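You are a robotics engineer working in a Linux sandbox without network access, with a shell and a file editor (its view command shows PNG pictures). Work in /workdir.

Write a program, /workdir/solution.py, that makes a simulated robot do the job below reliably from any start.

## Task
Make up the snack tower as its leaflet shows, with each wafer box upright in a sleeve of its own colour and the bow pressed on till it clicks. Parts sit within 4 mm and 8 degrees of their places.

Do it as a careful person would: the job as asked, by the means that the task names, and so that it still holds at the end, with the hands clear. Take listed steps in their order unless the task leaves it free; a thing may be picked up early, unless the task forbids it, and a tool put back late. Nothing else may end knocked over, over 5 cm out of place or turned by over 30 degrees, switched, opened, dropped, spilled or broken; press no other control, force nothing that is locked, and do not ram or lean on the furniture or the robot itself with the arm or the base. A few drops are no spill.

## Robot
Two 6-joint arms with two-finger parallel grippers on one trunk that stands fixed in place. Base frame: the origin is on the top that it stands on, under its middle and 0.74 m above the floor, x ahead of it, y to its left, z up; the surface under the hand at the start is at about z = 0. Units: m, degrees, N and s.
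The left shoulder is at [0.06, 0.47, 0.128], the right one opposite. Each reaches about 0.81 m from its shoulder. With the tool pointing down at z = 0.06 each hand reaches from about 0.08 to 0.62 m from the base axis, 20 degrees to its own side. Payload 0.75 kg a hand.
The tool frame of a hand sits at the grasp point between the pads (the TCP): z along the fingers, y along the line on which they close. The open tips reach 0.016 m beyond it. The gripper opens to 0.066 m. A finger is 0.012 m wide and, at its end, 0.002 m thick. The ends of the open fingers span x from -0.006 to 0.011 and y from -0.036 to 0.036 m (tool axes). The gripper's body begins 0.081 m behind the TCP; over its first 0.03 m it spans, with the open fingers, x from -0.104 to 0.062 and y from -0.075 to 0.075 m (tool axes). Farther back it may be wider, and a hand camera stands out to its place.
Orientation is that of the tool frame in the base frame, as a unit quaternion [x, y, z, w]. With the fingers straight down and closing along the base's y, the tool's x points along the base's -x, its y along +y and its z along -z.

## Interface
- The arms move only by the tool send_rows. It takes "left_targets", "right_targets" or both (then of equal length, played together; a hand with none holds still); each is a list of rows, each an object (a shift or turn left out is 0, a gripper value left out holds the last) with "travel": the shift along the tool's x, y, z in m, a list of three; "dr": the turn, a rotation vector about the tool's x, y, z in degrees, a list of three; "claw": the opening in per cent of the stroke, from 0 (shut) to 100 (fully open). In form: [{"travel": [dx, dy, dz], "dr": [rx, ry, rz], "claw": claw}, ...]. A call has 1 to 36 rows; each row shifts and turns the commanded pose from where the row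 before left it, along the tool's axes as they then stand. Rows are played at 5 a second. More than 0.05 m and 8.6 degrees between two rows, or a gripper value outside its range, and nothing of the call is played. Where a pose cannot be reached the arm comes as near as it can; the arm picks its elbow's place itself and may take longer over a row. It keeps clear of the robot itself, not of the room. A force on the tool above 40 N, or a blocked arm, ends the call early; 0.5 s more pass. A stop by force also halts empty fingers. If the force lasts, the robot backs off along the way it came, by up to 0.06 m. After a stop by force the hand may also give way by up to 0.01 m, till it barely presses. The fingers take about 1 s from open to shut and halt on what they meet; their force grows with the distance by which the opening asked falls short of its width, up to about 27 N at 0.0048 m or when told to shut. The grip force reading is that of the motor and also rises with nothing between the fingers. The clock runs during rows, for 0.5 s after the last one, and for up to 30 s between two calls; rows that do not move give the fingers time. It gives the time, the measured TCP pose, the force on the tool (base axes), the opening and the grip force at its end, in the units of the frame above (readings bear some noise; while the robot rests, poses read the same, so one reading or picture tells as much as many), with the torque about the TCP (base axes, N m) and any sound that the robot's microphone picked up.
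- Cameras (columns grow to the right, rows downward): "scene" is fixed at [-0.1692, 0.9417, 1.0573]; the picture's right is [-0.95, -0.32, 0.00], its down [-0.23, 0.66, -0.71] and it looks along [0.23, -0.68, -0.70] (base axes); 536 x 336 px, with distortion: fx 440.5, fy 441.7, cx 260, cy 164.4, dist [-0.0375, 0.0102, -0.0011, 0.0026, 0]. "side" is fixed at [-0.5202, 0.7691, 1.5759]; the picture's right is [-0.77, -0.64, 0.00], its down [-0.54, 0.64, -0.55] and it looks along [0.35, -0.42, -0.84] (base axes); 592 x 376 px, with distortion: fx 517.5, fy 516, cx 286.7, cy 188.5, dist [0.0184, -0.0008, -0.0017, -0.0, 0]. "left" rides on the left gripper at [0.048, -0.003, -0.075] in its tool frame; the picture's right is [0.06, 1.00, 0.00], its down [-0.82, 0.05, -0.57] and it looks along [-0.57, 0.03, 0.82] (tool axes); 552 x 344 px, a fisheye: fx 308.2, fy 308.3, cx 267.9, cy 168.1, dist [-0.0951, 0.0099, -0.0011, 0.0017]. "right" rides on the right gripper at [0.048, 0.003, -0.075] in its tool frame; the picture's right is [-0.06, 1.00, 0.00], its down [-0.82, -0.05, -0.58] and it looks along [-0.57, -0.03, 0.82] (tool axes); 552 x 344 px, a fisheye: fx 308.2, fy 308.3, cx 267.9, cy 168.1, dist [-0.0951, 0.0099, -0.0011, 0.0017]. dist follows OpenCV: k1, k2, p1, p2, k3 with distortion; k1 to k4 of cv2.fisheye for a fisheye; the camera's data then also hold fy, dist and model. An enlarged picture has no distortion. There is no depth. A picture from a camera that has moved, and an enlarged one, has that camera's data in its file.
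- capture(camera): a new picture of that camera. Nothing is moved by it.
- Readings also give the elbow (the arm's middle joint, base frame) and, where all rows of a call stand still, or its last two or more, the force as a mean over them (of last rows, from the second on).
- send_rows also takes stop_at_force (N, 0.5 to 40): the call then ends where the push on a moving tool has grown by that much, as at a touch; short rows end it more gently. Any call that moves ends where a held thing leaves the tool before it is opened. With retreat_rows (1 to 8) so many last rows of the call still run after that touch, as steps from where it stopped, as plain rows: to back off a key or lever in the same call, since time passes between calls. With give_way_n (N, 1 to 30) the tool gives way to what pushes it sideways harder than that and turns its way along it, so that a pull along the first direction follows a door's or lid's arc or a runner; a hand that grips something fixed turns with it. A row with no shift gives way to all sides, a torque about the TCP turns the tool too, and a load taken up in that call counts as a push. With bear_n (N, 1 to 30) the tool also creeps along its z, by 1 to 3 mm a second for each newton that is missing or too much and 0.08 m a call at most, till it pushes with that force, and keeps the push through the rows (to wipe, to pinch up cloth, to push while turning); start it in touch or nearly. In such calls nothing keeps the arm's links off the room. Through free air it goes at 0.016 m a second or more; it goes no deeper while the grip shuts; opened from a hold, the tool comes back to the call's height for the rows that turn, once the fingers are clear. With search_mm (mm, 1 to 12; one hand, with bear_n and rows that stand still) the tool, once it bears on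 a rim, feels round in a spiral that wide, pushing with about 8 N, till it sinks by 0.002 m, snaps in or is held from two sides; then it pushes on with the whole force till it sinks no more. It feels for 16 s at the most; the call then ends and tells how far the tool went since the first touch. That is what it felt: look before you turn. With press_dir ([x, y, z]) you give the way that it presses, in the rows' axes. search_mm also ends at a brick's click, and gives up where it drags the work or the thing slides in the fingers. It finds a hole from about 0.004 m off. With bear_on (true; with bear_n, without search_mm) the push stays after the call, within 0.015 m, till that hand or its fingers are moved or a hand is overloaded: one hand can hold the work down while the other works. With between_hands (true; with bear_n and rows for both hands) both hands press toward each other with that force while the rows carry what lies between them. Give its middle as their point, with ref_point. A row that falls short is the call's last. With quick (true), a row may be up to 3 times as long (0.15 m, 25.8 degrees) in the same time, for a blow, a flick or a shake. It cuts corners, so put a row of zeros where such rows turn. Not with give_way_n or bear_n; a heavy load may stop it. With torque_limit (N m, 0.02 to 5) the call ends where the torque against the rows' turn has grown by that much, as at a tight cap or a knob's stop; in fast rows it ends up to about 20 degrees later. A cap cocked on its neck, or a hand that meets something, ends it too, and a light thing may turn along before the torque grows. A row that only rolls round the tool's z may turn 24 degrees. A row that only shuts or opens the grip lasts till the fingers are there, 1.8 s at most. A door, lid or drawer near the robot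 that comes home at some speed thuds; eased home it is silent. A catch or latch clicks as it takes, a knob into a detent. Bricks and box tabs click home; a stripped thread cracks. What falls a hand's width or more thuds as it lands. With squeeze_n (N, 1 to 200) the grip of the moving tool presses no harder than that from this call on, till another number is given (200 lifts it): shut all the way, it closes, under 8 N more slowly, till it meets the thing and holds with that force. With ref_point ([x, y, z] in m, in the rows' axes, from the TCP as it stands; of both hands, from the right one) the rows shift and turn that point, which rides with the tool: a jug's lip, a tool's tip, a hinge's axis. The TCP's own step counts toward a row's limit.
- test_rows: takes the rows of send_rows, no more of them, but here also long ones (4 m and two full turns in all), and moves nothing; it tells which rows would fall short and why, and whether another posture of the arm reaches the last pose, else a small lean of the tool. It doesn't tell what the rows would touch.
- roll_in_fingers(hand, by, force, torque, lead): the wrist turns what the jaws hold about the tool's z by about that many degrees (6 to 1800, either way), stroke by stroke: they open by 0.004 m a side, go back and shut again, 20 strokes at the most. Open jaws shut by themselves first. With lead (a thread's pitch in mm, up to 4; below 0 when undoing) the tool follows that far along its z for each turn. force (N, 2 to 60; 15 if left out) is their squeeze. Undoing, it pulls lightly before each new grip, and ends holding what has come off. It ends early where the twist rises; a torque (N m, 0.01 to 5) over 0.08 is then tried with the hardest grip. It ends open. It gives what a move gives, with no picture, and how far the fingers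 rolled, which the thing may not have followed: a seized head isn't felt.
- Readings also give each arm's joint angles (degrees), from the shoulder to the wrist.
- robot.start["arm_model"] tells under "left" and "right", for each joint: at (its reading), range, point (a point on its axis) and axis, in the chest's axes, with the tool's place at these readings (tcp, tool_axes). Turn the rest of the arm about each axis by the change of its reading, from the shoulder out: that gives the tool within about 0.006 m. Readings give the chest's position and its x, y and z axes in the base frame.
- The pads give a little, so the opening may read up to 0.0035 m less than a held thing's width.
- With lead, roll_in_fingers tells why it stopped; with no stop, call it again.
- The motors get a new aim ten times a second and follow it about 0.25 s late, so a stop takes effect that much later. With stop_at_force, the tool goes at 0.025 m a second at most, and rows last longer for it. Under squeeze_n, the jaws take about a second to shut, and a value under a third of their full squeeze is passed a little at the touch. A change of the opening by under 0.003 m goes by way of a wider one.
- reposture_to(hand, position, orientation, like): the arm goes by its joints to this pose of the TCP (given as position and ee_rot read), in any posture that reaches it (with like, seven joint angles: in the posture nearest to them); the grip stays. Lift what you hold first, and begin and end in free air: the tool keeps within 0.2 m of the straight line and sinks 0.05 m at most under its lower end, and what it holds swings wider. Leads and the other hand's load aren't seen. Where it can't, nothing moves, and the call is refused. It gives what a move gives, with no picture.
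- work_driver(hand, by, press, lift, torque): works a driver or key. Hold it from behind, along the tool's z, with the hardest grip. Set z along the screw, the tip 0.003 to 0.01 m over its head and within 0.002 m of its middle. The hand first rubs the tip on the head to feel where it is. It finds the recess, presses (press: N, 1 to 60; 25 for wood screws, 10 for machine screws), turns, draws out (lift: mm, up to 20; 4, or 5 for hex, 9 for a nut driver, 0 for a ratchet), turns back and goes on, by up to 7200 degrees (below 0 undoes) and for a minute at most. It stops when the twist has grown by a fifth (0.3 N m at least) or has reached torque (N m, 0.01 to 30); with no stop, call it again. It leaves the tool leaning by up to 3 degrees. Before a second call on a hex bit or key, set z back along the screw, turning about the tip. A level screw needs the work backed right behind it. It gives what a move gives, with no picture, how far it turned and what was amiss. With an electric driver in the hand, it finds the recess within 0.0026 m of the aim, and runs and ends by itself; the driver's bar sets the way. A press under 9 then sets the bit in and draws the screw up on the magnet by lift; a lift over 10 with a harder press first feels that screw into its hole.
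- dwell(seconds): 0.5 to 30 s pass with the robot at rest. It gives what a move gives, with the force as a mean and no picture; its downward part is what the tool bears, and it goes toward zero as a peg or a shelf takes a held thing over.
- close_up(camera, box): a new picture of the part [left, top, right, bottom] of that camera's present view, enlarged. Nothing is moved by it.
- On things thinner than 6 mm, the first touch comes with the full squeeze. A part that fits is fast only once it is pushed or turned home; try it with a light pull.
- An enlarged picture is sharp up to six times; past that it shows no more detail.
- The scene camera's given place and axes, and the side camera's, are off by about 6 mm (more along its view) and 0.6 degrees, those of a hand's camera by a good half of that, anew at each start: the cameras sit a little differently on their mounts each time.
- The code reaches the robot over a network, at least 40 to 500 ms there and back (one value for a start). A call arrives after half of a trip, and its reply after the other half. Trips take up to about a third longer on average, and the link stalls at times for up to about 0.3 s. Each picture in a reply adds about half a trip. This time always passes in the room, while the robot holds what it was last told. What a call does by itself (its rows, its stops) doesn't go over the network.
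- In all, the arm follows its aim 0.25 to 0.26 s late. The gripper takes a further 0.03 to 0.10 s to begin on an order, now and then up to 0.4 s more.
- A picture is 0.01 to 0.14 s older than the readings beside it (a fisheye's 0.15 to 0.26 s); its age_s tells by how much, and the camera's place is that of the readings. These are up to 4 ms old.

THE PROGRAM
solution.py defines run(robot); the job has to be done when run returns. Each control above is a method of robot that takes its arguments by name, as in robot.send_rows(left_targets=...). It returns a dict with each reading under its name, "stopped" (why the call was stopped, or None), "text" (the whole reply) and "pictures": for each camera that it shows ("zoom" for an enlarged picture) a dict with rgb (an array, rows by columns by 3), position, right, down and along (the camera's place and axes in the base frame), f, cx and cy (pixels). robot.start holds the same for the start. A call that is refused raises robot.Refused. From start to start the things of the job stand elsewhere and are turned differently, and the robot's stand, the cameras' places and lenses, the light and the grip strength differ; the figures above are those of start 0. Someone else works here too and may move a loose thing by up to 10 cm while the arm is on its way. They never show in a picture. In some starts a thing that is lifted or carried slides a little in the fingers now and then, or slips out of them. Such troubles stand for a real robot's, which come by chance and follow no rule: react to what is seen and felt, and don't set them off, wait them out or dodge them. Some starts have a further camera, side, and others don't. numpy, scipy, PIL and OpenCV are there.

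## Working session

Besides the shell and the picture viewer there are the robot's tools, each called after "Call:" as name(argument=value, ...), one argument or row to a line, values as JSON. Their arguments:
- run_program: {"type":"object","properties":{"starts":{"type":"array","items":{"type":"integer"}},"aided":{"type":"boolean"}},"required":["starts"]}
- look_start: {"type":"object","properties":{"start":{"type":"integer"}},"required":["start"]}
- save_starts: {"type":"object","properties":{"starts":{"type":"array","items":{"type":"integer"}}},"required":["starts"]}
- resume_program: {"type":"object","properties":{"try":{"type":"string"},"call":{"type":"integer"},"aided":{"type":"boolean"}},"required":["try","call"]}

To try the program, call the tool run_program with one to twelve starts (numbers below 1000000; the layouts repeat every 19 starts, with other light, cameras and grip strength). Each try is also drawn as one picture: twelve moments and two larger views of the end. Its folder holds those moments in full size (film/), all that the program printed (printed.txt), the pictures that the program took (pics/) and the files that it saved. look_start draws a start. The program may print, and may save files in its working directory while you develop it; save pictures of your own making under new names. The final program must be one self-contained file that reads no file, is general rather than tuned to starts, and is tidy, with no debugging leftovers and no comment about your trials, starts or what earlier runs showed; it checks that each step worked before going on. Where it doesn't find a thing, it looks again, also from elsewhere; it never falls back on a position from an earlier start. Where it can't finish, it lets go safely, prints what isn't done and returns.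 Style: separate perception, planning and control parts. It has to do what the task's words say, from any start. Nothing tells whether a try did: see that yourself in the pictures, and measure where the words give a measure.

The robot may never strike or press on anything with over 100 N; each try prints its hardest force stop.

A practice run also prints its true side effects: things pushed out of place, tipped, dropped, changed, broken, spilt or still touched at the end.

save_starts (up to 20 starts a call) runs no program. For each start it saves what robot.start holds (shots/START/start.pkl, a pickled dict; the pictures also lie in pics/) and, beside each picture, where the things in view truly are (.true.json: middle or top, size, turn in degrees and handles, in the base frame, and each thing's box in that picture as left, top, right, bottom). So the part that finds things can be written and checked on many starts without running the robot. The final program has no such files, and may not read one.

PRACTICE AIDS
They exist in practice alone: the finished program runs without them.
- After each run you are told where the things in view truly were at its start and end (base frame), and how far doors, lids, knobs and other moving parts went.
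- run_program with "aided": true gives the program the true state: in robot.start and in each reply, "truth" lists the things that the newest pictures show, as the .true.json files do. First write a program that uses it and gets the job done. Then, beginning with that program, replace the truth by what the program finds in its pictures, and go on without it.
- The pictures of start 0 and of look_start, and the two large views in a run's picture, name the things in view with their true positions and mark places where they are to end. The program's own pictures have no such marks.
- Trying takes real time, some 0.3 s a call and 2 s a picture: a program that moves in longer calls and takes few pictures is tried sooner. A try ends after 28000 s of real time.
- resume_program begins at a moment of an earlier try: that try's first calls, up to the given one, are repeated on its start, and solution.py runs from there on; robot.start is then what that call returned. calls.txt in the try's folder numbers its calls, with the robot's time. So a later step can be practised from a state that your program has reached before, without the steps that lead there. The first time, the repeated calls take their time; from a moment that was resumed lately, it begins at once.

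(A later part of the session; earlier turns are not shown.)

```bash
cd /workdir; cat src/g_planning.py
```

```text
# ======================================================================
# Planning: clearances, routes, viewpoints and grasps
# ======================================================================

PAD = np.array([0.004, 0.0, 0.006])
SIGHT_LINE = rot_y(-18 * DEG)
LONGEST_REACH = 0.59
TOUCHING = -0.005
DRAWN_IN = np.radians([0, -42, 105, 0, 114, 0])
# How much longer the ways by a waypoint count for each one of them that is found blocked.
DETOUR = 0.03
# How far the hand keeps from the robot's mast on its way.
BERTH = 0.1


class Room:
    """The solids that an arm has to keep clear of, besides the table."""

    def __init__(self, solids):
        self.solids = solids + ROBOT_STAND
        self.low, self.high = np.array([(s.corners.min(0), s.corners.max(0)) for s in self.solids]).transpose(1, 0, 2)

    def gap(self, points, margins, enough=0.03):
        """The least room that the points have beyond their margins; more than `enough` is not told apart."""
        reach = (margins + enough)[:, None]
        least = min(enough, (points[:, 2] - margins).min())
        inside = np.all((points + reach > self.low[:, None]) & (points - reach < self.high[:, None]), axis=2)
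        for index in np.flatnonzero(inside.any(1)):
            near = inside[index]
            least = min(least, (self.solids[index].distance(points[near]) - margins[near]).min())
        return least

    def clearance(self, side, q, opening, load=None):
        """The room round an arm at the joints q; load holds points of a held thing in the tool's axes."""
        elbow, wrist, R = arm_points(side, q)
        tool = pose(wrist + R[:, 2] * HAND, R)
        fingers, hand = apply(tool, finger_points(opening)), apply(tool, HAND_POINTS)
        groups = [(fingers, 0.001), (hand, 0.008), (np.linspace(wrist, (elbow + wrist) / 2, 5), 0.04)]
        if load is not None:
            groups.append((apply(tool, load), 0.001))
        gap = self.gap(*joined([(points, np.full(len(points), margin)) for points, margin in groups]))
        return min(gap, foot_gap(side, fingers), foot_gap(side, hand) + 0.004)

    def admits(self, side, tool, opening):
        q = joints_for(side, tool)
        return q[2] > LOWEST[2] - 6 * DEG and self.clearance(side, q, opening) > TOUCHING

    def in_sight(self, eye, points):
        """Which of the points nothing hides from the eye."""
        return cast(self.solids, eye, unit(points - eye))[0] > np.linalg.norm(points - eye, axis=1) - 0.002


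def resting_place(side):
    return pose([0.25, 0.45 * SIDES[side], 0.3], pointing_down())


def strain(q):
    """A cost for joint angles near their limits; infinite beyond them."""
    if not within_limits(q):
        return np.inf
    return float(np.sum(np.maximum(0, 1 - np.minimum(q - LOWEST, HIGHEST - q) / (25 * DEG)) ** 2))


def raised(side, T, height):
    """The pose lifted to at least this height, and drawn toward the shoulder as far as that needs."""
    T = shifted(T, UP * max(0, height - T[2, 3]))
    wrist = T[:3, 3] - T[:3, 2] * HAND - shoulder(side)
    reach = np.sqrt(max(0.01, LONGEST_REACH ** 2 - wrist[2] ** 2))
    return shifted(T, np.r_[wrist[:2] * min(0, reach / norm(wrist[:2]) - 1), 0])


def straight(side, A, B, length=0.02):
    """Joint angles along the straight line from one pose to another."""
    step = step_between(A, B)
    count = int(np.ceil(max(norm(step[:3]) / length, norm(step[3:]) / (4 * DEG), 1)))
    return [joints_for(side, nudged(A, step * share)) for share in np.arange(1, count + 1) / count]


def joint_steps(side, a, b, length=0.04, turn=7 * DEG):
    """Even steps from joints a to joints b, each short enough for one row."""
    probes = [tool_pose(side, q) for q in np.linspace(a, b, 7)]
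    steps = [step_between(A, B) for A, B in zip(probes, probes[1:])]
    count = max(np.abs(b - a).max() / (1.5 * turn), *(6 * max(norm(s[:3]) / length, norm(s[3:]) / turn) for s in steps))
    return list(np.linspace(a, b, int(count) + 2)[1:])


def waypoints(side, ends):
    """Joint angles that a path may go by: above and near its ends, and drawn in toward the shoulder."""
    tools, rest = [tool_pose(side, end) for end in ends], joints_for(side, resting_place(side))
    stops = [joints_for(side, raised(side, T, T[2, 3] + rise)) for T in tools for rise in np.arange(0.03, 0.26, 0.04)]
    for end in ends:
        stops += [end + RANDOM.normal([0, -0.25, 0, 0, 0, 0], 0.2) * size for size in np.linspace(0.3, 1.3, 30)]
        stops += [end + (rest - end) * RANDOM.uniform(0, 1, 6) for _ in range(15)]
        stops += [end + (DRAWN_IN - end) * share * [0, 1, 1, roll, 1, 0] for share in (0.4, 0.7, 1) for roll in (0, 1)]
    return [stop for stop in stops + [rest] if within_limits(stop)]


def mast_gap(tool):
    return np.linalg.norm(apply(tool, [*HAND_POINTS, PAD])[:, :2], axis=1).min()


def routes(side, q, goal, room, opening, load=None):
    """Paths to a tool pose that keep their distance and cross the table high up; the shortest first."""
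    ends = np.array([q, joints_for(side, goal)])
    places = [tool_pose(side, end)[:2, 3] for end in ends]
    needs = [min(0.008, room.clearance(side, end, opening, load) - 0.002) for end in ends]
    berth = min(BERTH, *(mast_gap(tool_pose(side, end)) - 0.01 for end in ends))
    if needs[1] < TOUCHING - 0.002:
        return

    def safe(joints):
        tool = tool_pose(side, joints)
        need = min(0.02, *(least + 0.2 * norm(tool[:2, 3] - place) for least, place in zip(needs, places)))
        return mast_gap(tool) > berth and room.clearance(side, joints, opening, load) > need

    nodes = np.array([*ends, *filter(safe, waypoints(side, ends))])
    poses = np.array([tool_pose(side, node) for node in nodes])
    lowest = np.array([apply(T, finger_points(opening) if load is None else load)[:, 2].min() for T in poses])
    low = np.clip((0.13 - np.minimum.outer(lowest, lowest)) / 0.04, 0, 1)
    cost = (cdist(poses[:, :3, 3], poses[:, :3, 3]) + 0.1 * cdist(nodes, nodes) + 0.02
            + 5 * low * cdist(poses[:, :2, 3], poses[:, :2, 3]))
    checked = {}
    for _ in range(400):
        after, chain = dijkstra(cost, indices=1, return_predecessors=True)[1], [0]
        while chain[-1] > -1 and chain[-1] != 1:
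            chain.append(after[chain[-1]])
        if chain[-1] < 0:
            return
        legs = list(zip(chain, chain[1:]))
        for a, b in legs:
            if (a, b) not in checked:
                checked[a, b] = all(map(safe, RANDOM.permutation(joint_steps(side, nodes[a], nodes[b], 0.015))))
            if not checked[a, b]:
                cost[a, b] = cost[b, a] = np.inf
                cost[[a, b]] += DETOUR
                break
        else:
            yield [step for a, b in legs for step in joint_steps(side, nodes[a], nodes[b])]
            cost[chain[:-1], chain[1:]] = cost[chain[1:], chain[:-1]] = np.inf


def sighting_pose(mount, target, distance, elevation, azimuth, roll):
    """The tool pose at which the camera sees the target just above the fingertips, looking along azimuth."""
    R = pointing_down(azimuth, elevation - 90 * DEG) @ rot_z(roll)
    return pose(target - R[:, 2] * distance - R @ SIGHT_LINE.T @ mount[:3, 3], R @ SIGHT_LINE.T)


def viewpoints(camera, q, groups, room, distances, elevations, avoid):
    """Tool poses that aim the camera at the first group of points and show all groups, the best first.

    They look from another side than the eyes in `avoid`.
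    """
    side, target, points, options = camera.side, groups[0].mean(0), np.concatenate(groups), []
    cuts = np.cumsum([len(group) for group in groups])[:-1]
    for distance, elevation, azimuth in grid(distances, np.radians(elevations), np.arange(0, 360, 22.5) * DEG):
        toward = rot_z(azimuth) @ rot_y(elevation)[:, 0]
        poses = [sighting_pose(camera.mount, target, distance, elevation, azimuth, roll)
                 for roll in np.arange(0, 360, 45) * DEG]
        poses = [(T, joints) for T in poses for joints in [joints_for(side, T)] if within_limits(joints)]
        in_sight = room.in_sight(target - toward * distance, points) if poses else None
        nearness = max([unit(target - eye) @ toward for eye in avoid], default=0)
        for T, joints in poses:
            showing = np.split(in_sight & camera.view_from(T).shows(points), cuts)
            shown = np.prod([group.mean() + 0.01 for group in showing])
            effort = strain(joints) + 0.4 * np.abs(joints - q).max() + 0.5 * abs(joints[3])
            options.append((effort - 3 * np.log(shown) + 6 * max(0, nearness - 0.5) + 10 * distance, T, joints))
    options.sort(key=lambda option: option[0])
    return (T for _, T, joints in options if room.clearance(side, joints, STROKE) > 0.022)


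def gauging_poses(camera, seating, height, shape, slip, host, solids):
    """Tool poses high over a seat, the best first: they show the host, and the held part against other colours."""
    def merit(T):
        edges = held_edges(shape, solids)(camera.view_from(T), T @ slip)[0]
        shown = camera.view_from(T).shows(apply(host.pose, host.shape.points)).mean()
        return len(edges) + 30 * shown - 60 * norm((T - seating)[:2, 3])

    shifts = grid([-0.04, 0, 0.04], [-0.04, 0, 0.04], [0])
    return sorted((raised(camera.side, shifted(seating, shift), height) for shift in shifts), key=merit, reverse=True)


def outlook(camera, q, points, need, room):
    """A tool pose from which the camera shows the points that need it most, and how well it shows each."""
    side, options = camera.side, []
    chance = need * (np.linalg.norm(points - shoulder(side), axis=1) < 0.65)
    for target in RANDOM.choice(points, 250, p=chance / chance.sum()):
        angles = RANDOM.uniform([50 * DEG, -np.pi, -np.pi], [85 * DEG, np.pi, np.pi])
        T = sighting_pose(camera.mount, target, RANDOM.uniform(0.27, 0.38), *angles)
        joints = joints_for(side, T)
        if within_limits(joints):
            distance = np.linalg.norm(points - apply(T, camera.mount[:3, 3]), axis=1)
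            shown = camera.view_from(T).shows(points) * np.minimum(1, 0.36 / distance) ** 3
            options.append((need @ shown / (3 + strain(joints) + 0.3 * np.abs(joints - q).max()), T, joints, shown))
    for _, T, joints, shown in sorted(options, key=lambda option: -option[0]):
        if room.clearance(side, joints, STROKE) > 0.02:
            return T, shown
    return None, np.zeros(len(points))


@dataclass(eq=False)
class Grip:
    """A way to hold a part: the tool's pose in the part's axes, and the width between the pads (0 for a push)."""

    tool: np.ndarray
    width: float
    cost: float
    play: float = 0.016

    @property
    def opening(self):
        return min(STROKE, self.width + self.play)

    @property
    def release(self):
        return self.width + 0.008


def grips(width, spin, heights, leans, cost=0.0, shyness=(0,)):
    """Grips across the part's axis; a shy one stays that far short, so that the fingertips clear the table."""
    found = []
    for height, lean, shy in grid(heights, np.radians(leans), shyness):
        R = pointing_down(spin * DEG, lean)
        awkward = min(lean ** 2, 0.7 + 10 * abs(height))
        found.append(Grip(pose(UP * height - R @ (PAD + UP * shy), R), width, cost + awkward + 100 * shy))
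    return found


def cramped(choice, offsets):
    """The same grips with barely open fingers and off the part's middle, for parts that stand in a tight place."""
    return [Grip(grip.tool @ pose([offset, 0, 0]), grip.width, grip.cost + 2, 0.009)
            for grip in choice for offset in offsets]


def pushes(shape):
    """Places for the fingertips behind either end of a lying part, with the back of a finger toward it."""
    return [Grip(pose(UP * height - R @ [0.0045, 0, 0.013], R), 0.0, 0.0)
            for height, spin, flip in grid([shape.bottom - 0.026, shape.top + 0.026], range(0, 180, 10), [90, -90])
            for R in [rot_z(spin * DEG) @ rot_x(flip * DEG)]]


@dataclass
class Grips:
    """The grips with which a part is fitted to the tower, stood up from lying, laid elsewhere, and pushed."""

    fitting: list
    standing: list = ()
    laying: list = ()
    pushing: list = ()


STEEP, SQUARE, SHY = (-65, -55, -45, 45, 55, 65), (-120, -90, -65, 65, 90, 120), (0, 0.003, 0.006)
ALONG = np.array([-1, -0.5, 0, 0.5, 1])
BOX_GRIPS = Grips(grips(0.016, 90, [0.0345], [-4, 4, 11]) + grips(0.044, 0, [0.0345], [-14, -7, 0, 8, 16], 0.3),
                  grips(0.016, 90, [0.03, 0.015], STEEP) + grips(0.044, 0, [0.03, 0.015], STEEP, 0, SHY)
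                  + cramped(grips(0.016, 90, [0.041], [-25, -10, 10, 25]), (-0.015, 0.015))
                  + cramped(grips(0.044, 0, [0.041], [-25, -10, 10, 25]), (-0.003, 0.003)),
                  grips(0.016, 90, 0.032 * ALONG, SQUARE) + grips(0.044, 0, 0.032 * ALONG, SQUARE, 0, SHY),
                  pushes(GREEN_BOX))
GRIPS = {
    GREEN_BOX: BOX_GRIPS,
    ORANGE_BOX: BOX_GRIPS,
    TUBE: Grips(grips(0.022, 0, [0.027], [-9, 0], 0, (0, 0.004)) + grips(0.022, 0, [0.027], [-17, 7], 0.25, (0, 0.004)),
                grips(0.022, 0, [0.022, 0.01], STEEP, 0, SHY)
                + cramped(grips(0.022, 0, [0.031], [-30, -15, 15, 30]), [0]),
                grips(0.022, 0, 0.024 * ALONG, SQUARE, 0, SHY), pushes(TUBE)),
    TIER: Grips(grips(0.0278, 0, [0.048], [-27, -18, -9, 0, 9, 18, 27])),
    BOW: Grips(grips(0.04, 0, [0.03], [-24, -16, -8, 0, 8, 16, 24]),
               grips(0.04, 0, [0.03], STEEP), grips(0.04, 0, [0.03], SQUARE)),
}


@dataclass
class Move:
    """One arm takes a thing, which it regards as standing at `start`, and puts it at `goal`."""

    side: str
    thing: Thing
    grip: Grip
    start: np.ndarray
    goal: np.ndarray
    cost: float

    def bar(self):
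        """Keeps this arm and grip out of further plans for the thing."""
        self.thing.barred |= {(self.side, self.grip)}


def turns(shape, T):
    """The poses in which the shape looks the same as at T, with its upper end kept."""
    if not shape.period and abs(T[2, 2]) < 0.9:
        T = T @ pose(R=rot_z(heading(T[2, :2])))
    return [T @ pose(R=rot_z(angle)) for angle in np.arange(0, 2 * np.pi - 1e-6, shape.period or 15 * DEG)]


def best_hold(side, grip, poses, room, opening, rises, least):
    """Of these poses of a part, the one at which the arm has it easiest in this grip; with the cost.

    The arm must also reach the pose raised by each of `rises`, and have `least` room at the first.
    """
    options = []
    for T in poses:
        tool = T @ grip.tool
        if abs(tool[2, 1]) < 0.4 and tool[2, 2] < -0.3:
            joints = [joints_for(side, shifted(tool, UP * rise)) for rise in rises]
            cost = max(map(strain, joints)) + 1.5 * (1 + tool[2, 2]) + 8 * tool[2, 1] ** 2 + 0.2 * abs(joints[0][3])
            options.append((cost, T, joints[0]))
    best = np.inf, None
    for cost, T, joints in sorted(options, key=lambda option: option[0]):
        if cost >= best[0]:
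            break
        gap = room.clearance(side, joints, opening)
        if gap > least and cost + 2 * np.exp(-gap / 0.005) < best[0]:
            best = cost + 2 * np.exp(-gap / 0.005), T
    return best


def pick_options(thing, choice, room, least):
    """All moves that get hold of the thing with one of the chosen grips; their goals are still open."""
    poses, moves = turns(thing.shape, thing.pose), []
    for side, grip in itertools.product(SIDES, choice):
        cost, start = best_hold(side, grip, poses, room, grip.opening, (0, 0.04), least)
        if start is not None and (side, grip) not in thing.barred:
            moves.append(Move(side, thing, grip, start, None, cost + grip.cost))
    return sorted(moves, key=lambda move: move.cost)


def completed(picks, goals, room, rises, least):
    """The cheapest way to end one of the picks at one of the goal poses, or None."""
    best, known = None, {}
    for pick in picks:
        if best and pick.cost >= best.cost:
            break
        key = pick.side, pick.grip
        if key not in known:
            poses = [T for goal in goals for T in turns(pick.thing.shape, goal)]
            known[key] = best_hold(pick.side, pick.grip, poses, room, pick.grip.release, rises, least)
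        cost, T = known[key]
        if T is not None and (best is None or pick.cost + cost < best.cost):
            best = replace(pick, goal=T, cost=pick.cost + cost)
    return best


def passable(move, others):
    """Whether the arm finds a way to carry the thing past the others and the other arm at rest."""
    idle = next(side for side in SIDES if side != move.side)
    room = Room(solids_of(others) + arm_solids(idle, joints_for(idle, resting_place(idle)), STROKE))
    start, goal = (shifted(T @ move.grip.tool, UP * 0.03) for T in (move.start, move.goal))
    load = apply(inverse(move.grip.tool), np.concatenate([move.thing.shape.corners, move.thing.shape.points]))
    return any(routes(move.side, joints_for(move.side, start), goal, room, move.grip.width, load))


def plan_fitting(thing, seats, rises, things, least):
    """The best move that takes a thing straight to one of the seats, or None."""
    room = Room(solids_of(things))
    return completed(pick_options(thing, GRIPS[thing.shape].fitting, room, least), seats, room, rises, least)


def good_spots(thing, room, ground, radius, sides, reach):
    """Some roomy spots near the thing that lie within `reach` of one of the shoulders; the best first."""
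    spots = ground[ground[:, 3] > radius, :3]
    free = distance_from(room.solids, spots + UP * 0.06)
    far = np.min([np.linalg.norm(spots - shoulder(side), axis=1) for side in sides], axis=0)
    cost = np.linalg.norm(spots - thing.middle, axis=1) + 5 * np.maximum(0, far - reach) + 6 * np.maximum(0, 0.1 - free)
    chosen = []
    for index in np.argsort(cost):
        apart = all(norm(spots[index] - other) > 0.05 for other in chosen)
        if len(chosen) < 8 and apart and free[index] > max(0.05, radius + 0.01):
            chosen.append(spots[index])
    return chosen


def plan_standing(thing, seats, rises, things, ground, least):
    """A move that stands the thing on a spot from which it can then be fitted, or failing that on any spot."""
    others = [other for other in things if other is not thing]
    room, shape, fallback = Room(solids_of(others)), thing.shape, None
    picks = pick_options(thing, [*GRIPS[shape].fitting, *GRIPS[shape].standing], Room(solids_of(things)), least)
    fittings = {side: [Move(side, thing, grip, None, None, 0) for grip in GRIPS[shape].fitting] for side in SIDES}
    onward = [side for side in SIDES if completed(fittings[side], seats, room, rises, least)]
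    if not picks or not onward:
        return None
    for spot in (good_spots(thing, room, ground, 0.03, onward, 0.5)
                 + good_spots(thing, room, ground, 0.03, [picks[0].side], 0.42)):
        goals = [shape.resting(rot_z(yaw), spot[:2], spot[2]) for yaw in np.arange(0, shape.period or 0.1, 22.5 * DEG)]
        move = completed(picks, goals, room, (0, 0.03), 0.008)
        if move and passable(move, others):
            stood = Thing(shape, move.goal)
            if plan_fitting(stood, seats, rises, others + [stood], least):
                return move
            fallback = fallback or move
    return fallback if thing.lying else None


def easy_to_stand(thing, things, least):
    """Whether an arm has room and ease to grip a lying thing for standing it up."""
    picks = pick_options(thing, GRIPS[thing.shape].standing, Room(solids_of(things)), least)
    return bool(picks) and picks[0].cost < 3.5


def plan_laying(thing, things, ground, least):
    """A move that lays a lying thing where there is room to stand it up, its upper end away from the shoulder."""
    others = [other for other in things if other is not thing]
    room, shape = Room(solids_of(others)), thing.shape
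    picks = pick_options(thing, GRIPS[shape].laying, Room(solids_of(things)), least)
    for spot in good_spots(thing, room, ground, 0.052, [picks[0].side], 0.42) if picks else []:
        away = heading(spot - shoulder(picks[0].side))
        goals = [shape.resting(rot_z(away - heading(R[:, 2]) + turn) @ R, spot[:2], spot[2])
                 for R in shape.rests[1:] for turn in np.radians([-90, -60, -30, 0, 30, 60, 90])]
        move = completed(picks, goals, room, (0.001, 0.03), 0)
        laid = move and Thing(shape, move.goal)
        if laid and easy_to_stand(laid, others + [laid], least) and passable(move, others):
            return move
    return None


def plan_pushing(thing, things, ground, least):
    """A push that slides a lying thing along its length to where the fingers can get round it, or None."""
    others = [other for other in things if other is not thing]
    room, shape, choice = Room(solids_of(others)), thing.shape, GRIPS[thing.shape]
    for push in pick_options(thing, choice.pushing, Room(solids_of(things)), least)[:12]:
        along = -np.sign(push.grip.tool[2, 3]) * unit(push.start[:3, 2] * [1, 1, 0])
        for length in (0.04, 0.06, 0.08, 0.1):
            pushed = Thing(shape, shifted(push.start, along * length))
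            points = apply(pushed.pose, np.concatenate([shape.corners, shape.points])) + UP * 0.004
            blocked = room.gap(points, np.zeros(len(points))) < 0 or cdist([pushed.middle], ground[:, :3]).min() > 0.075
            _, reached = best_hold(push.side, push.grip, [pushed.pose], room, push.grip.opening, (0, 0.03), least)
            if blocked or reached is None:
                break
            if len(pick_options(pushed, choice.standing + choice.laying, Room(solids_of(others + [pushed])), 0)) > 7:
                return replace(push, goal=pushed.pose)
    return None


def plan_readying(thing, seats, rises, things, ground, least):
    """A move after which a thing that cannot be fitted as it is will be nearer to that, or None."""
    standing = plan_standing(thing, seats, rises, things, ground, least)
    if not thing.lying or (standing and easy_to_stand(thing, things, least)):
        return standing
    return plan_laying(thing, things, ground, least) or standing or plan_pushing(thing, things, ground, least)


def cheapest(moves):
    return min(filter(None, moves), key=lambda move: move.cost, default=None)


def places_to_set_down(side, thing, grip, origin, things, ground):
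    """Poses on the ground for a thing that is in the fingers: where it stood, and then nearby."""
    room, shape = Room(solids_of(things)), thing.shape
    choices = [turns(shape, origin)]
    for R in shape.rests:
        radius = np.linalg.norm((shape.corners @ R.T)[:, :2], axis=1).max() + 0.003
        choices += [[T for yaw in np.arange(0, 360, 22.5) * DEG
                     for T in turns(shape, shape.resting(rot_z(yaw) @ R, spot[:2], spot[2]))]
                    for spot in good_spots(thing, room, ground, radius, [side], 0.42)]
    places = (best_hold(side, grip, poses, room, grip.release, (0.001, 0.03), -0.002)[1] for poses in choices)
    return (place for place in places if place is not None)
```

```bash
cd /workdir; cat src/h_arm.py src/i_world.py
```

```text
# ======================================================================
# Control: one arm, with its sag and the play in its joints
# ======================================================================

FRICTION = np.radians([0.25, 0.9, 0.6, 0.25, 0.25, 0.25])
AT_REST = np.radians([0.05, 0.07, 0.08, 0.15, 0.12, 0.35])
LEFT_ALONE = np.radians([0.17, 0.14, 0.14, 0.22, 0.15, 0.4])
LIFTING, STEERING = [1, 2], [3, 4]
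STILL = {"travel": [0.0, 0.0, 0.0]}
# A change of the opening by this much tells that the held part slides in the fingers.
SLIDING = 0.0008
# The upward force that friction alone shows in a descent, and how much more makes a touch, a push and a press.
FREE_DESCENT, TOUCH, PUSH, PRESS = 3.0, 5.5, 9.0, 12.0
# The stiffness of the stretched arm, in newtons a metre.
SOFTEST = 450


def rows_along(poses):
    """Rows that take the commanded pose through these poses."""
    steps = [inverse(a) @ b for a, b in zip(poses, poses[1:])]
    return [{"travel": T[:3, 3].tolist(), "dr": np.degrees(rot_log(T[:3, :3])).tolist()} for T in steps]


class Arm:
    """Moves one arm. Paths are given in true joint angles; `aim` is what the robot was last told."""

    def __init__(self, robot, side, sounds):
        self.robot, self.side, self.sounds = robot, side, sounds
        self.take(robot.start)
        self.eye = HandEye(side, inverse(tool_pose(side, self.read)) @ camera_pose(robot.start["pictures"][side]))
        self.aim, self.trim, self.load = self.read, np.zeros((2, 6)), None

    def take(self, reply):
        """Keeps the readings; the TCP's position reads finer than the joint angles and refines them."""
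        mirror = -SIDES[self.side]
        self.posture = [float(angle) for angle in reply[f"{self.side}_joint angles"]]
        q = np.radians(self.posture)[[0, 1, 3, 4, 5, 6]] * [mirror, 1, 1, mirror, 1, mirror]
        J, error = jacobian(self.side, q), reply[f"{self.side}_position"] - tool_pose(self.side, q)[:3, 3]
        self.read = q + J.T @ np.linalg.solve(J @ J.T + 0.1 ** 2 * np.eye(3), error)
        self.opening, self.upthrust = reply[f"{self.side}_gripper_width"], reply[f"{self.side}_ft_force"][2]
        self.sounds.add(str(reply.get("heard")))

    @property
    def clicked(self):
        return any("snap" in sound or "click" in sound for sound in self.sounds)

    @property
    def joints(self):
        return self.read + self.eye.offsets

    @property
    def tool(self):
        return tool_pose(self.side, self.joints)

    def lead(self, q, way):
        """How far the aim must lie from the joints for them to stand at q, arriving in the given directions."""
        reach = np.hypot(*(arm_points(self.side, q)[1] - shoulder(self.side))[:2])
        sag = np.radians([0, 2.9 * reach, 0.35, 0, 0, 0])
        return way * FRICTION - sag + self.trim[0] * (1 - way) / 2 + self.trim[1] * (1 + way) / 2

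    def send(self, rows, **options):
        try:
            reply = self.robot.send_rows(**{f"{self.side}_targets": rows}, **options)
        except self.robot.Refused as refusal:
            raise Trouble(f"the {self.side} arm refused a move: {refusal}") from refusal
        self.take(reply)
        if reply["stopped"]:
            self.aim = self.read
            raise Trouble(f"the {self.side} arm stopped: {reply['stopped']}")

    def aim_at(self, *stops):
        """Takes the aim through some joint angles."""
        aims = [self.aim]
        for stop in stops:
            aims += joint_steps(self.side, aims[-1], stop, 0.048, 8.3 * DEG)
        rows = rows_along([tool_pose(self.side, aim) for aim in aims]) + [STILL] * (2 if len(aims) > 4 else 1)
        for first in range(0, len(rows), 36):
            self.send(rows[first:first + 36])
        self.aim = aims[-1]

    def aims_for(self, path, slack):
        """The aims that take the joints along a path, and the directions in which they arrive."""
        aims, last = [], self.read
        for q in np.array(path) - self.eye.offsets:
            way = np.sign(q - last) * (np.abs(q - last) > slack)
            last = np.where(way, q, last)
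            aims.append(last + self.lead(last, way))
        return aims, way

    def can_follow(self, path):
        """Asks the robot whether it would go all along a path; it keeps farther from itself than it needs to."""
        aims = self.aims_for(path, AT_REST)[0][::-(len(path) // 36 + 1)][::-1]
        rows = rows_along([tool_pose(self.side, aim) for aim in [self.aim, *aims]])
        with suppress(self.robot.Refused):
            return "fall short" not in self.robot.test_rows(**{f"{self.side}_targets": rows})["text"]
        return False

    def follow(self, path, free=True):
        """Goes through a list of joint angles; in free air it learns from where the joints come to rest."""
        aims, way = self.aims_for(path, AT_REST if free else LEFT_ALONE)
        self.aim_at(*aims)
        error = self.aim - self.read - self.lead(self.read, way)
        if free and np.abs(error).max() < 2 * DEG:
            rate = 0.1 * np.abs(way) + 0.35 * np.array([way < 0, way > 0])
            self.trim = np.clip(self.trim + rate * error, -DEG, DEG)

    def relax(self):
        """Takes back the push on whatever the hand has met."""
        self.follow([self.joints], free=False)

    def settle(self, goal, tip=(0, 0, 0), tolerance=0.001, tries=8):
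        """Repeats small moves till a point of the tool lies over its place."""
        for attempt in range(tries):
            miss = apply(self.tool, tip) - apply(goal, tip)
            if norm(miss[:2]) < tolerance and abs(miss[2]) < 0.0025 and norm(step_between(self.tool, goal)[3:]) < DEG:
                return
            if attempt > 1 and norm(miss) > 0.01:
                self.rise(0.03)
                raise Trouble(f"the {self.side} hand is held up")
            self.follow(straight(self.side, self.tool, goal))

    def lower(self, goal, step, beyond=0.0, force=TOUCH, tip=(0, 0, 0), rim=np.inf):
        """Sinks step by step to a goal's height or so far beyond it, and gives how far above the goal it ends.

        It ends early at a click, where it pushes with that force, or where the held part slides. The wrist steers
        the tip over its place till it passes the rim, which is that high above the goal.
        """
        start, planned, opening = self.tool, self.joints, self.opening
        way = np.sign(joints_for(self.side, shifted(start, -UP * 0.015)) - planned)
        down, pauses, felt = 0.0, 0, [FREE_DESCENT]
        self.sounds.clear()
        while pauses < 9 and not self.clicked and abs(self.opening - opening) < SLIDING:
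            left, behind = self.tool[2, 3] - goal[2, 3] + beyond, self.tool[2, 3] - start[2, 3] + down
            if left < 0.001 or max(felt[-1] - max(FREE_DESCENT, np.median(felt)), SOFTEST * behind) > force:
                break
            miss = apply(goal, tip) - apply(self.tool, tip)
            above, aside = -miss[2] - rim, norm(miss[:2])
            if 0.001 < above < 0.007 and aside > (0.001 if pauses < 6 else 0.002):
                pauses += 1
            else:
                down += np.clip(left, 0.002, step)
            q = joints_for(self.side, shifted(start, -UP * down))
            aim, planned = self.aim + q - planned, q
            aim[LIFTING] = (q - self.eye.offsets + self.lead(q, way))[LIFTING]
            if above > -0.003:
                aim[STEERING] += 0.6 * np.linalg.solve(jacobian(self.side, q, tip)[:2, STEERING], miss[:2])
            self.aim_at(aim)
            felt.append(self.upthrust)
        return self.tool[2, 3] - goal[2, 3]

    def rise(self, height):
        """Goes straight up, by that height or as far as it reaches."""
        path = straight(self.side, self.tool, shifted(self.tool, UP * height), 0.008)
        self.follow([q for q in path if q[2] > LOWEST[2] - 6 * DEG] or [self.joints], free=False)

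    def set_fingers(self, opening, **options):
        self.send([{**STILL, "claw": float(100 * min(1, opening / STROKE))}, STILL], **options)

    def shut(self, **options):
        """Closes the fingers, and gives the width of what they hold."""
        self.set_fingers(0, **options)
        return self.opening

    def synchronise(self):
        """Tells the robot the aim outright, since its own drifts over many rows and is unknown after a stop."""
        T = tool_pose(self.side, self.aim)
        with suppress(self.robot.Refused):
            self.take(self.robot.reposture_to(hand=self.side, position=T[:3, 3].tolist(), like=self.posture,
                                              orientation=Rotation.from_matrix(T[:3, :3]).as_quat().tolist()))
            self.trim = np.zeros((2, 6))

    def shoot(self):
        reply = self.robot.capture(camera=self.side)
        self.sounds.add(str(reply.get("heard")))
        return Shot(reply["pictures"][self.side], self.read, self.opening)

    def look(self):
        return self.eye.view(self.shoot())

    @property
    def solids(self):
        return arm_solids(self.side, self.joints, self.opening)


# ======================================================================
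# Perception: what is known of the tower and the table
# ======================================================================

HOVER = 0.014
LOW_THINGS = block(ANY, (1.0, 1.3), 0, 0.14, (0.3, 0))
FAR_THINGS = block(ANY, (0.4, 0.7), 0, 0.28, (0.7, 0))
NEAREST_WALL = WALL_BEHIND.moved(pose([0.24, 0, 0]))


@dataclass(eq=False)
class Seat:
    """A part's place on its host; it is entered straight down over the depth."""

    shape: Shape
    host: Thing
    local: np.ndarray
    depth: float
    filled: bool = False

    @property
    def pose(self):
        return self.host.pose @ self.local

    @property
    def entry(self):
        return self.depth + HOVER

    @property
    def rises(self):
        return 0.002, self.depth + HOVER / 2

    def miss(self, T):
        """How far a part at T is from sitting here, in metres and radians; it cannot truly be too deep."""
        local = inverse(self.pose) @ T
        turn = abs(wrapped(heading(local[:, 0]), self.shape.period)) if self.shape.period else 0.0
        return norm([*local[:2, 3], max(local[2, 3], -0.4 * local[2, 3])]), max(turn, np.arccos(min(1, local[2, 2])))


def seat_in(socket, shape, host):
    return Seat(shape, host, socket.frame @ pose(UP * (shape.top - socket.half[2])), 2 * socket.half[2])


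class World:
    """The tower with its seats in the leaflet's order, the loose parts and the things around them."""

    def __init__(self):
        self.base, self.tier = Thing(BASE, np.eye(4)), Thing(TIER, np.eye(4))
        self.steps = [
            [seat_in(sleeve, GREEN_BOX if sleeve.colour == GREEN else ORANGE_BOX, self.base) for sleeve in SLEEVES],
            [Seat(TIER, self.base, pose(UP * POST_TOP), PEG.top - POST_TOP)],
            [Seat(BOW, self.tier, pose(UP * KNOB_TOP), PIN_TOP - KNOB_TOP)],
            [seat_in(ring, TUBE, self.tier) for ring in RINGS],
        ]
        self.seats, self.tier_seat = sum(self.steps, []), self.steps[1][0]
        self.loose, self.board, self.leaflet, self.ground = [], None, None, None

    @property
    def open_seats(self):
        """The empty seats of the first step that is not finished."""
        return next(filter(None, ([seat for seat in step if not seat.filled] for step in self.steps)), [])

    @property
    def placed(self):
        return {seat: self.tier if seat is self.tier_seat else Thing(seat.shape, seat.pose)
                for seat in self.seats if seat.filled}

    @property
    def tower(self):
        return [self.base, Thing(PEG, self.base.pose), *self.placed.values()]

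    @property
    def things(self):
        return [*self.tower, *filter(None, (self.board, self.leaflet)), *self.loose] if self.board else []

    @property
    def tower_top(self):
        return max(solid.corners[:, 2].max() for solid in solids_of(self.tower))

    @property
    def unsure(self):
        """The space that things may take up while it is not known where they are."""
        tall = cylinder(ANY, 0.3, 0, self.tower_top, self.base.pose[:2, 3]) if self.board else NEAREST_WALL
        return [LOW_THINGS, tall] + [FAR_THINGS] * (self.leaflet is None)

    def missing(self, shape):
        """How many parts of this shape are neither on the tower nor known to lie about."""
        return (sum(seat.shape is shape and not seat.filled for seat in self.seats)
                - sum(thing.shape is shape for thing in self.loose))

    def grounded(self, thing):
        """The thing set on the board or the table, if it seems to be near that."""
        ground = BOARD_TOP * (PLANK.distance(apply(inverse(self.board.pose), thing.pose[:3, 3]) * [1, 1, 0]) < 0.001)
        T = levelled(thing.pose) if thing.pose[2, 2] > 0.998 else thing.pose
        T = thing.shape.resting(T[:3, :3], T[:2, 3], ground)
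        return replace(thing, pose=T) if -0.006 < T[2, 3] - thing.pose[2, 3] < 0.008 else thing

    def shift_tower(self, host, T):
        """Takes a new pose of the base or the tier, and moves the other one along."""
        change = T @ np.linalg.inv(host.pose)
        self.base.pose, self.tier.pose = change @ self.base.pose, change @ self.tier.pose

    def sight_host(self, host, view, hidden_by=()):
        """The pose of the base or the tier as this view shows it, or None."""
        others = solids_of(thing for thing in self.tower if thing is not host) + list(hidden_by)
        fit = fit_edges(shape_edges(host.shape, others), host.pose, [view], doubt(0.004, 2, 0.002, 0.5),
                        (12, 8, 5, 3, 2), levelled(host.pose))
        return fit.pose if fit.quality > (0.36 if fit.samples > 60 else 0.5) and fit.samples > 24 else None

    def follow_host(self, host, view, hidden_by):
        """Moves the tower to where this view shows it, and tells whether it does."""
        seen = self.sight_host(host, view, hidden_by)
        if seen is not None:
            self.shift_tower(host, seen)
        return seen is not None

    def find_tower(self, views):
        """Finds the tower as built so far, which may have been moved."""
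        solids = [solid.moved(inverse(self.base.pose)) for thing in self.tower if thing.shape is not PEG
                  for solid in thing.solids]
        whole = Shape("tower", solids, [solid for solid in solids if solid.colour not in (GOLD, WOOD)])
        x, y, yaw = *self.base.pose[:2, 3], heading(self.base.pose[:, 0])
        views, near = nearest_views(views, self.base.middle), np.arange(-0.12, 0.121, 0.015)

        def fit_from(T):
            return fit_edges(shape_edges(whole), T, views, doubt(0.005, 4, 0.0003, 0.1), (10, 6, 3, 2))

        fit = fit_from(pose([x, y, BOARD_TOP], rot_z(yaw)))
        poses = level_poses(x + near, y + near, BOARD_TOP, yaw + np.radians([-40, -20, 0, 20, 40]))
        poses = ranked(whole, poses, views) if fit.quality < 0.3 else []
        for _ in range(4):
            if fit.quality < 0.3:
                start = climb(whole, poses[0], views, doubt(0.008, 8, 0, 0))[0]
                fit = max(fit, fit_from(start), key=lambda fit: fit.quality)
                poses = poses[np.linalg.norm(poses[:, :3, 3] - poses[0, :3, 3], axis=1) > 0.03]
        if fit.quality < 0.2:
            raise Trouble("the tower does not show")
        self.shift_tower(self.base, fit.pose)

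    def review_tower(self, views):
        """Finds the tower, and empties the seats whose parts do not show; the bow is fast once it has clicked."""
        self.find_tower(views)
        unaccounted = [Thing(TIER, self.tier_seat.pose)] * self.missing(TIER)
        for seat, thing in self.placed.items():
            others = [other for other in self.tower + unaccounted if norm(other.pose - thing.pose) > 1e-9]
            seat.filled = seat.shape is BOW or open_match(thing, nearest_views(views, thing.middle), others) > -0.4

    def take_stock(self, views):
        """Brings all that is known up to date with views of the whole table."""
        self.review_tower(views)
        for view in views:
            view.explain(solids_of(self.tower))
        self.board, leaflet = Thing(BOARD, find_board(views, self.base).pose), find_leaflet(views)
        self.leaflet = Thing(LEAFLET, leaflet.pose) if leaflet.quality > 0.35 else self.leaflet
        kept = [confirm(thing, nearest_views(views, thing.middle), self.things, 0.0007) for thing in self.loose]
        self.loose = [self.grounded(thing) for thing in kept if thing]
        for view in views:
            view.explain(solids_of(self.loose))
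        for seat in self.open_seats:
            showing = nearest_views(views, seat.pose[:3, 3])
            thing = self.missing(seat.shape) and confirm(Thing(seat.shape, seat.pose), showing, self.things, 0.005)
            if thing:
                if seat.shape is BOW or not self.accept(seat, thing.pose):
                    self.loose.append(thing)
                for view in views:
                    view.explain(thing.solids)
        for shape in GRIPS:
            self.loose += map(self.grounded, find_parts(shape, self.missing(shape), views, self.things))
        near = np.arange(-0.14, 0.141, 0.008)
        tower = self.base.pose[0, 3] + near, self.base.pose[1, 3] + near, np.arange(0.025, self.tower_top, 0.012)
        for shape in {seat.shape for seat in self.open_seats}:
            self.loose += find_parts(shape, self.missing(shape), views, self.things, tower, tumbled_poses)
        self.ground = level_ground(views, self.board, [thing for thing in self.loose if not thing.lying])

    def accept(self, seat, T):
        """Counts a seat as filled if a part at T sits in it."""
        distance, angle = seat.miss(T)
        seat.filled = distance < 0.005 and angle < 8 * DEG
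        if seat.filled and seat is self.tier_seat:
            self.tier.pose = T
        return seat.filled

    def leads(self, views):
        """Places where the colour of a missing part shows."""
        places = [seed for shape in GRIPS if self.missing(shape) for seed in seeds(shape.colour, views)[:4]]
        return np.reshape(places, (-1, 3))
```

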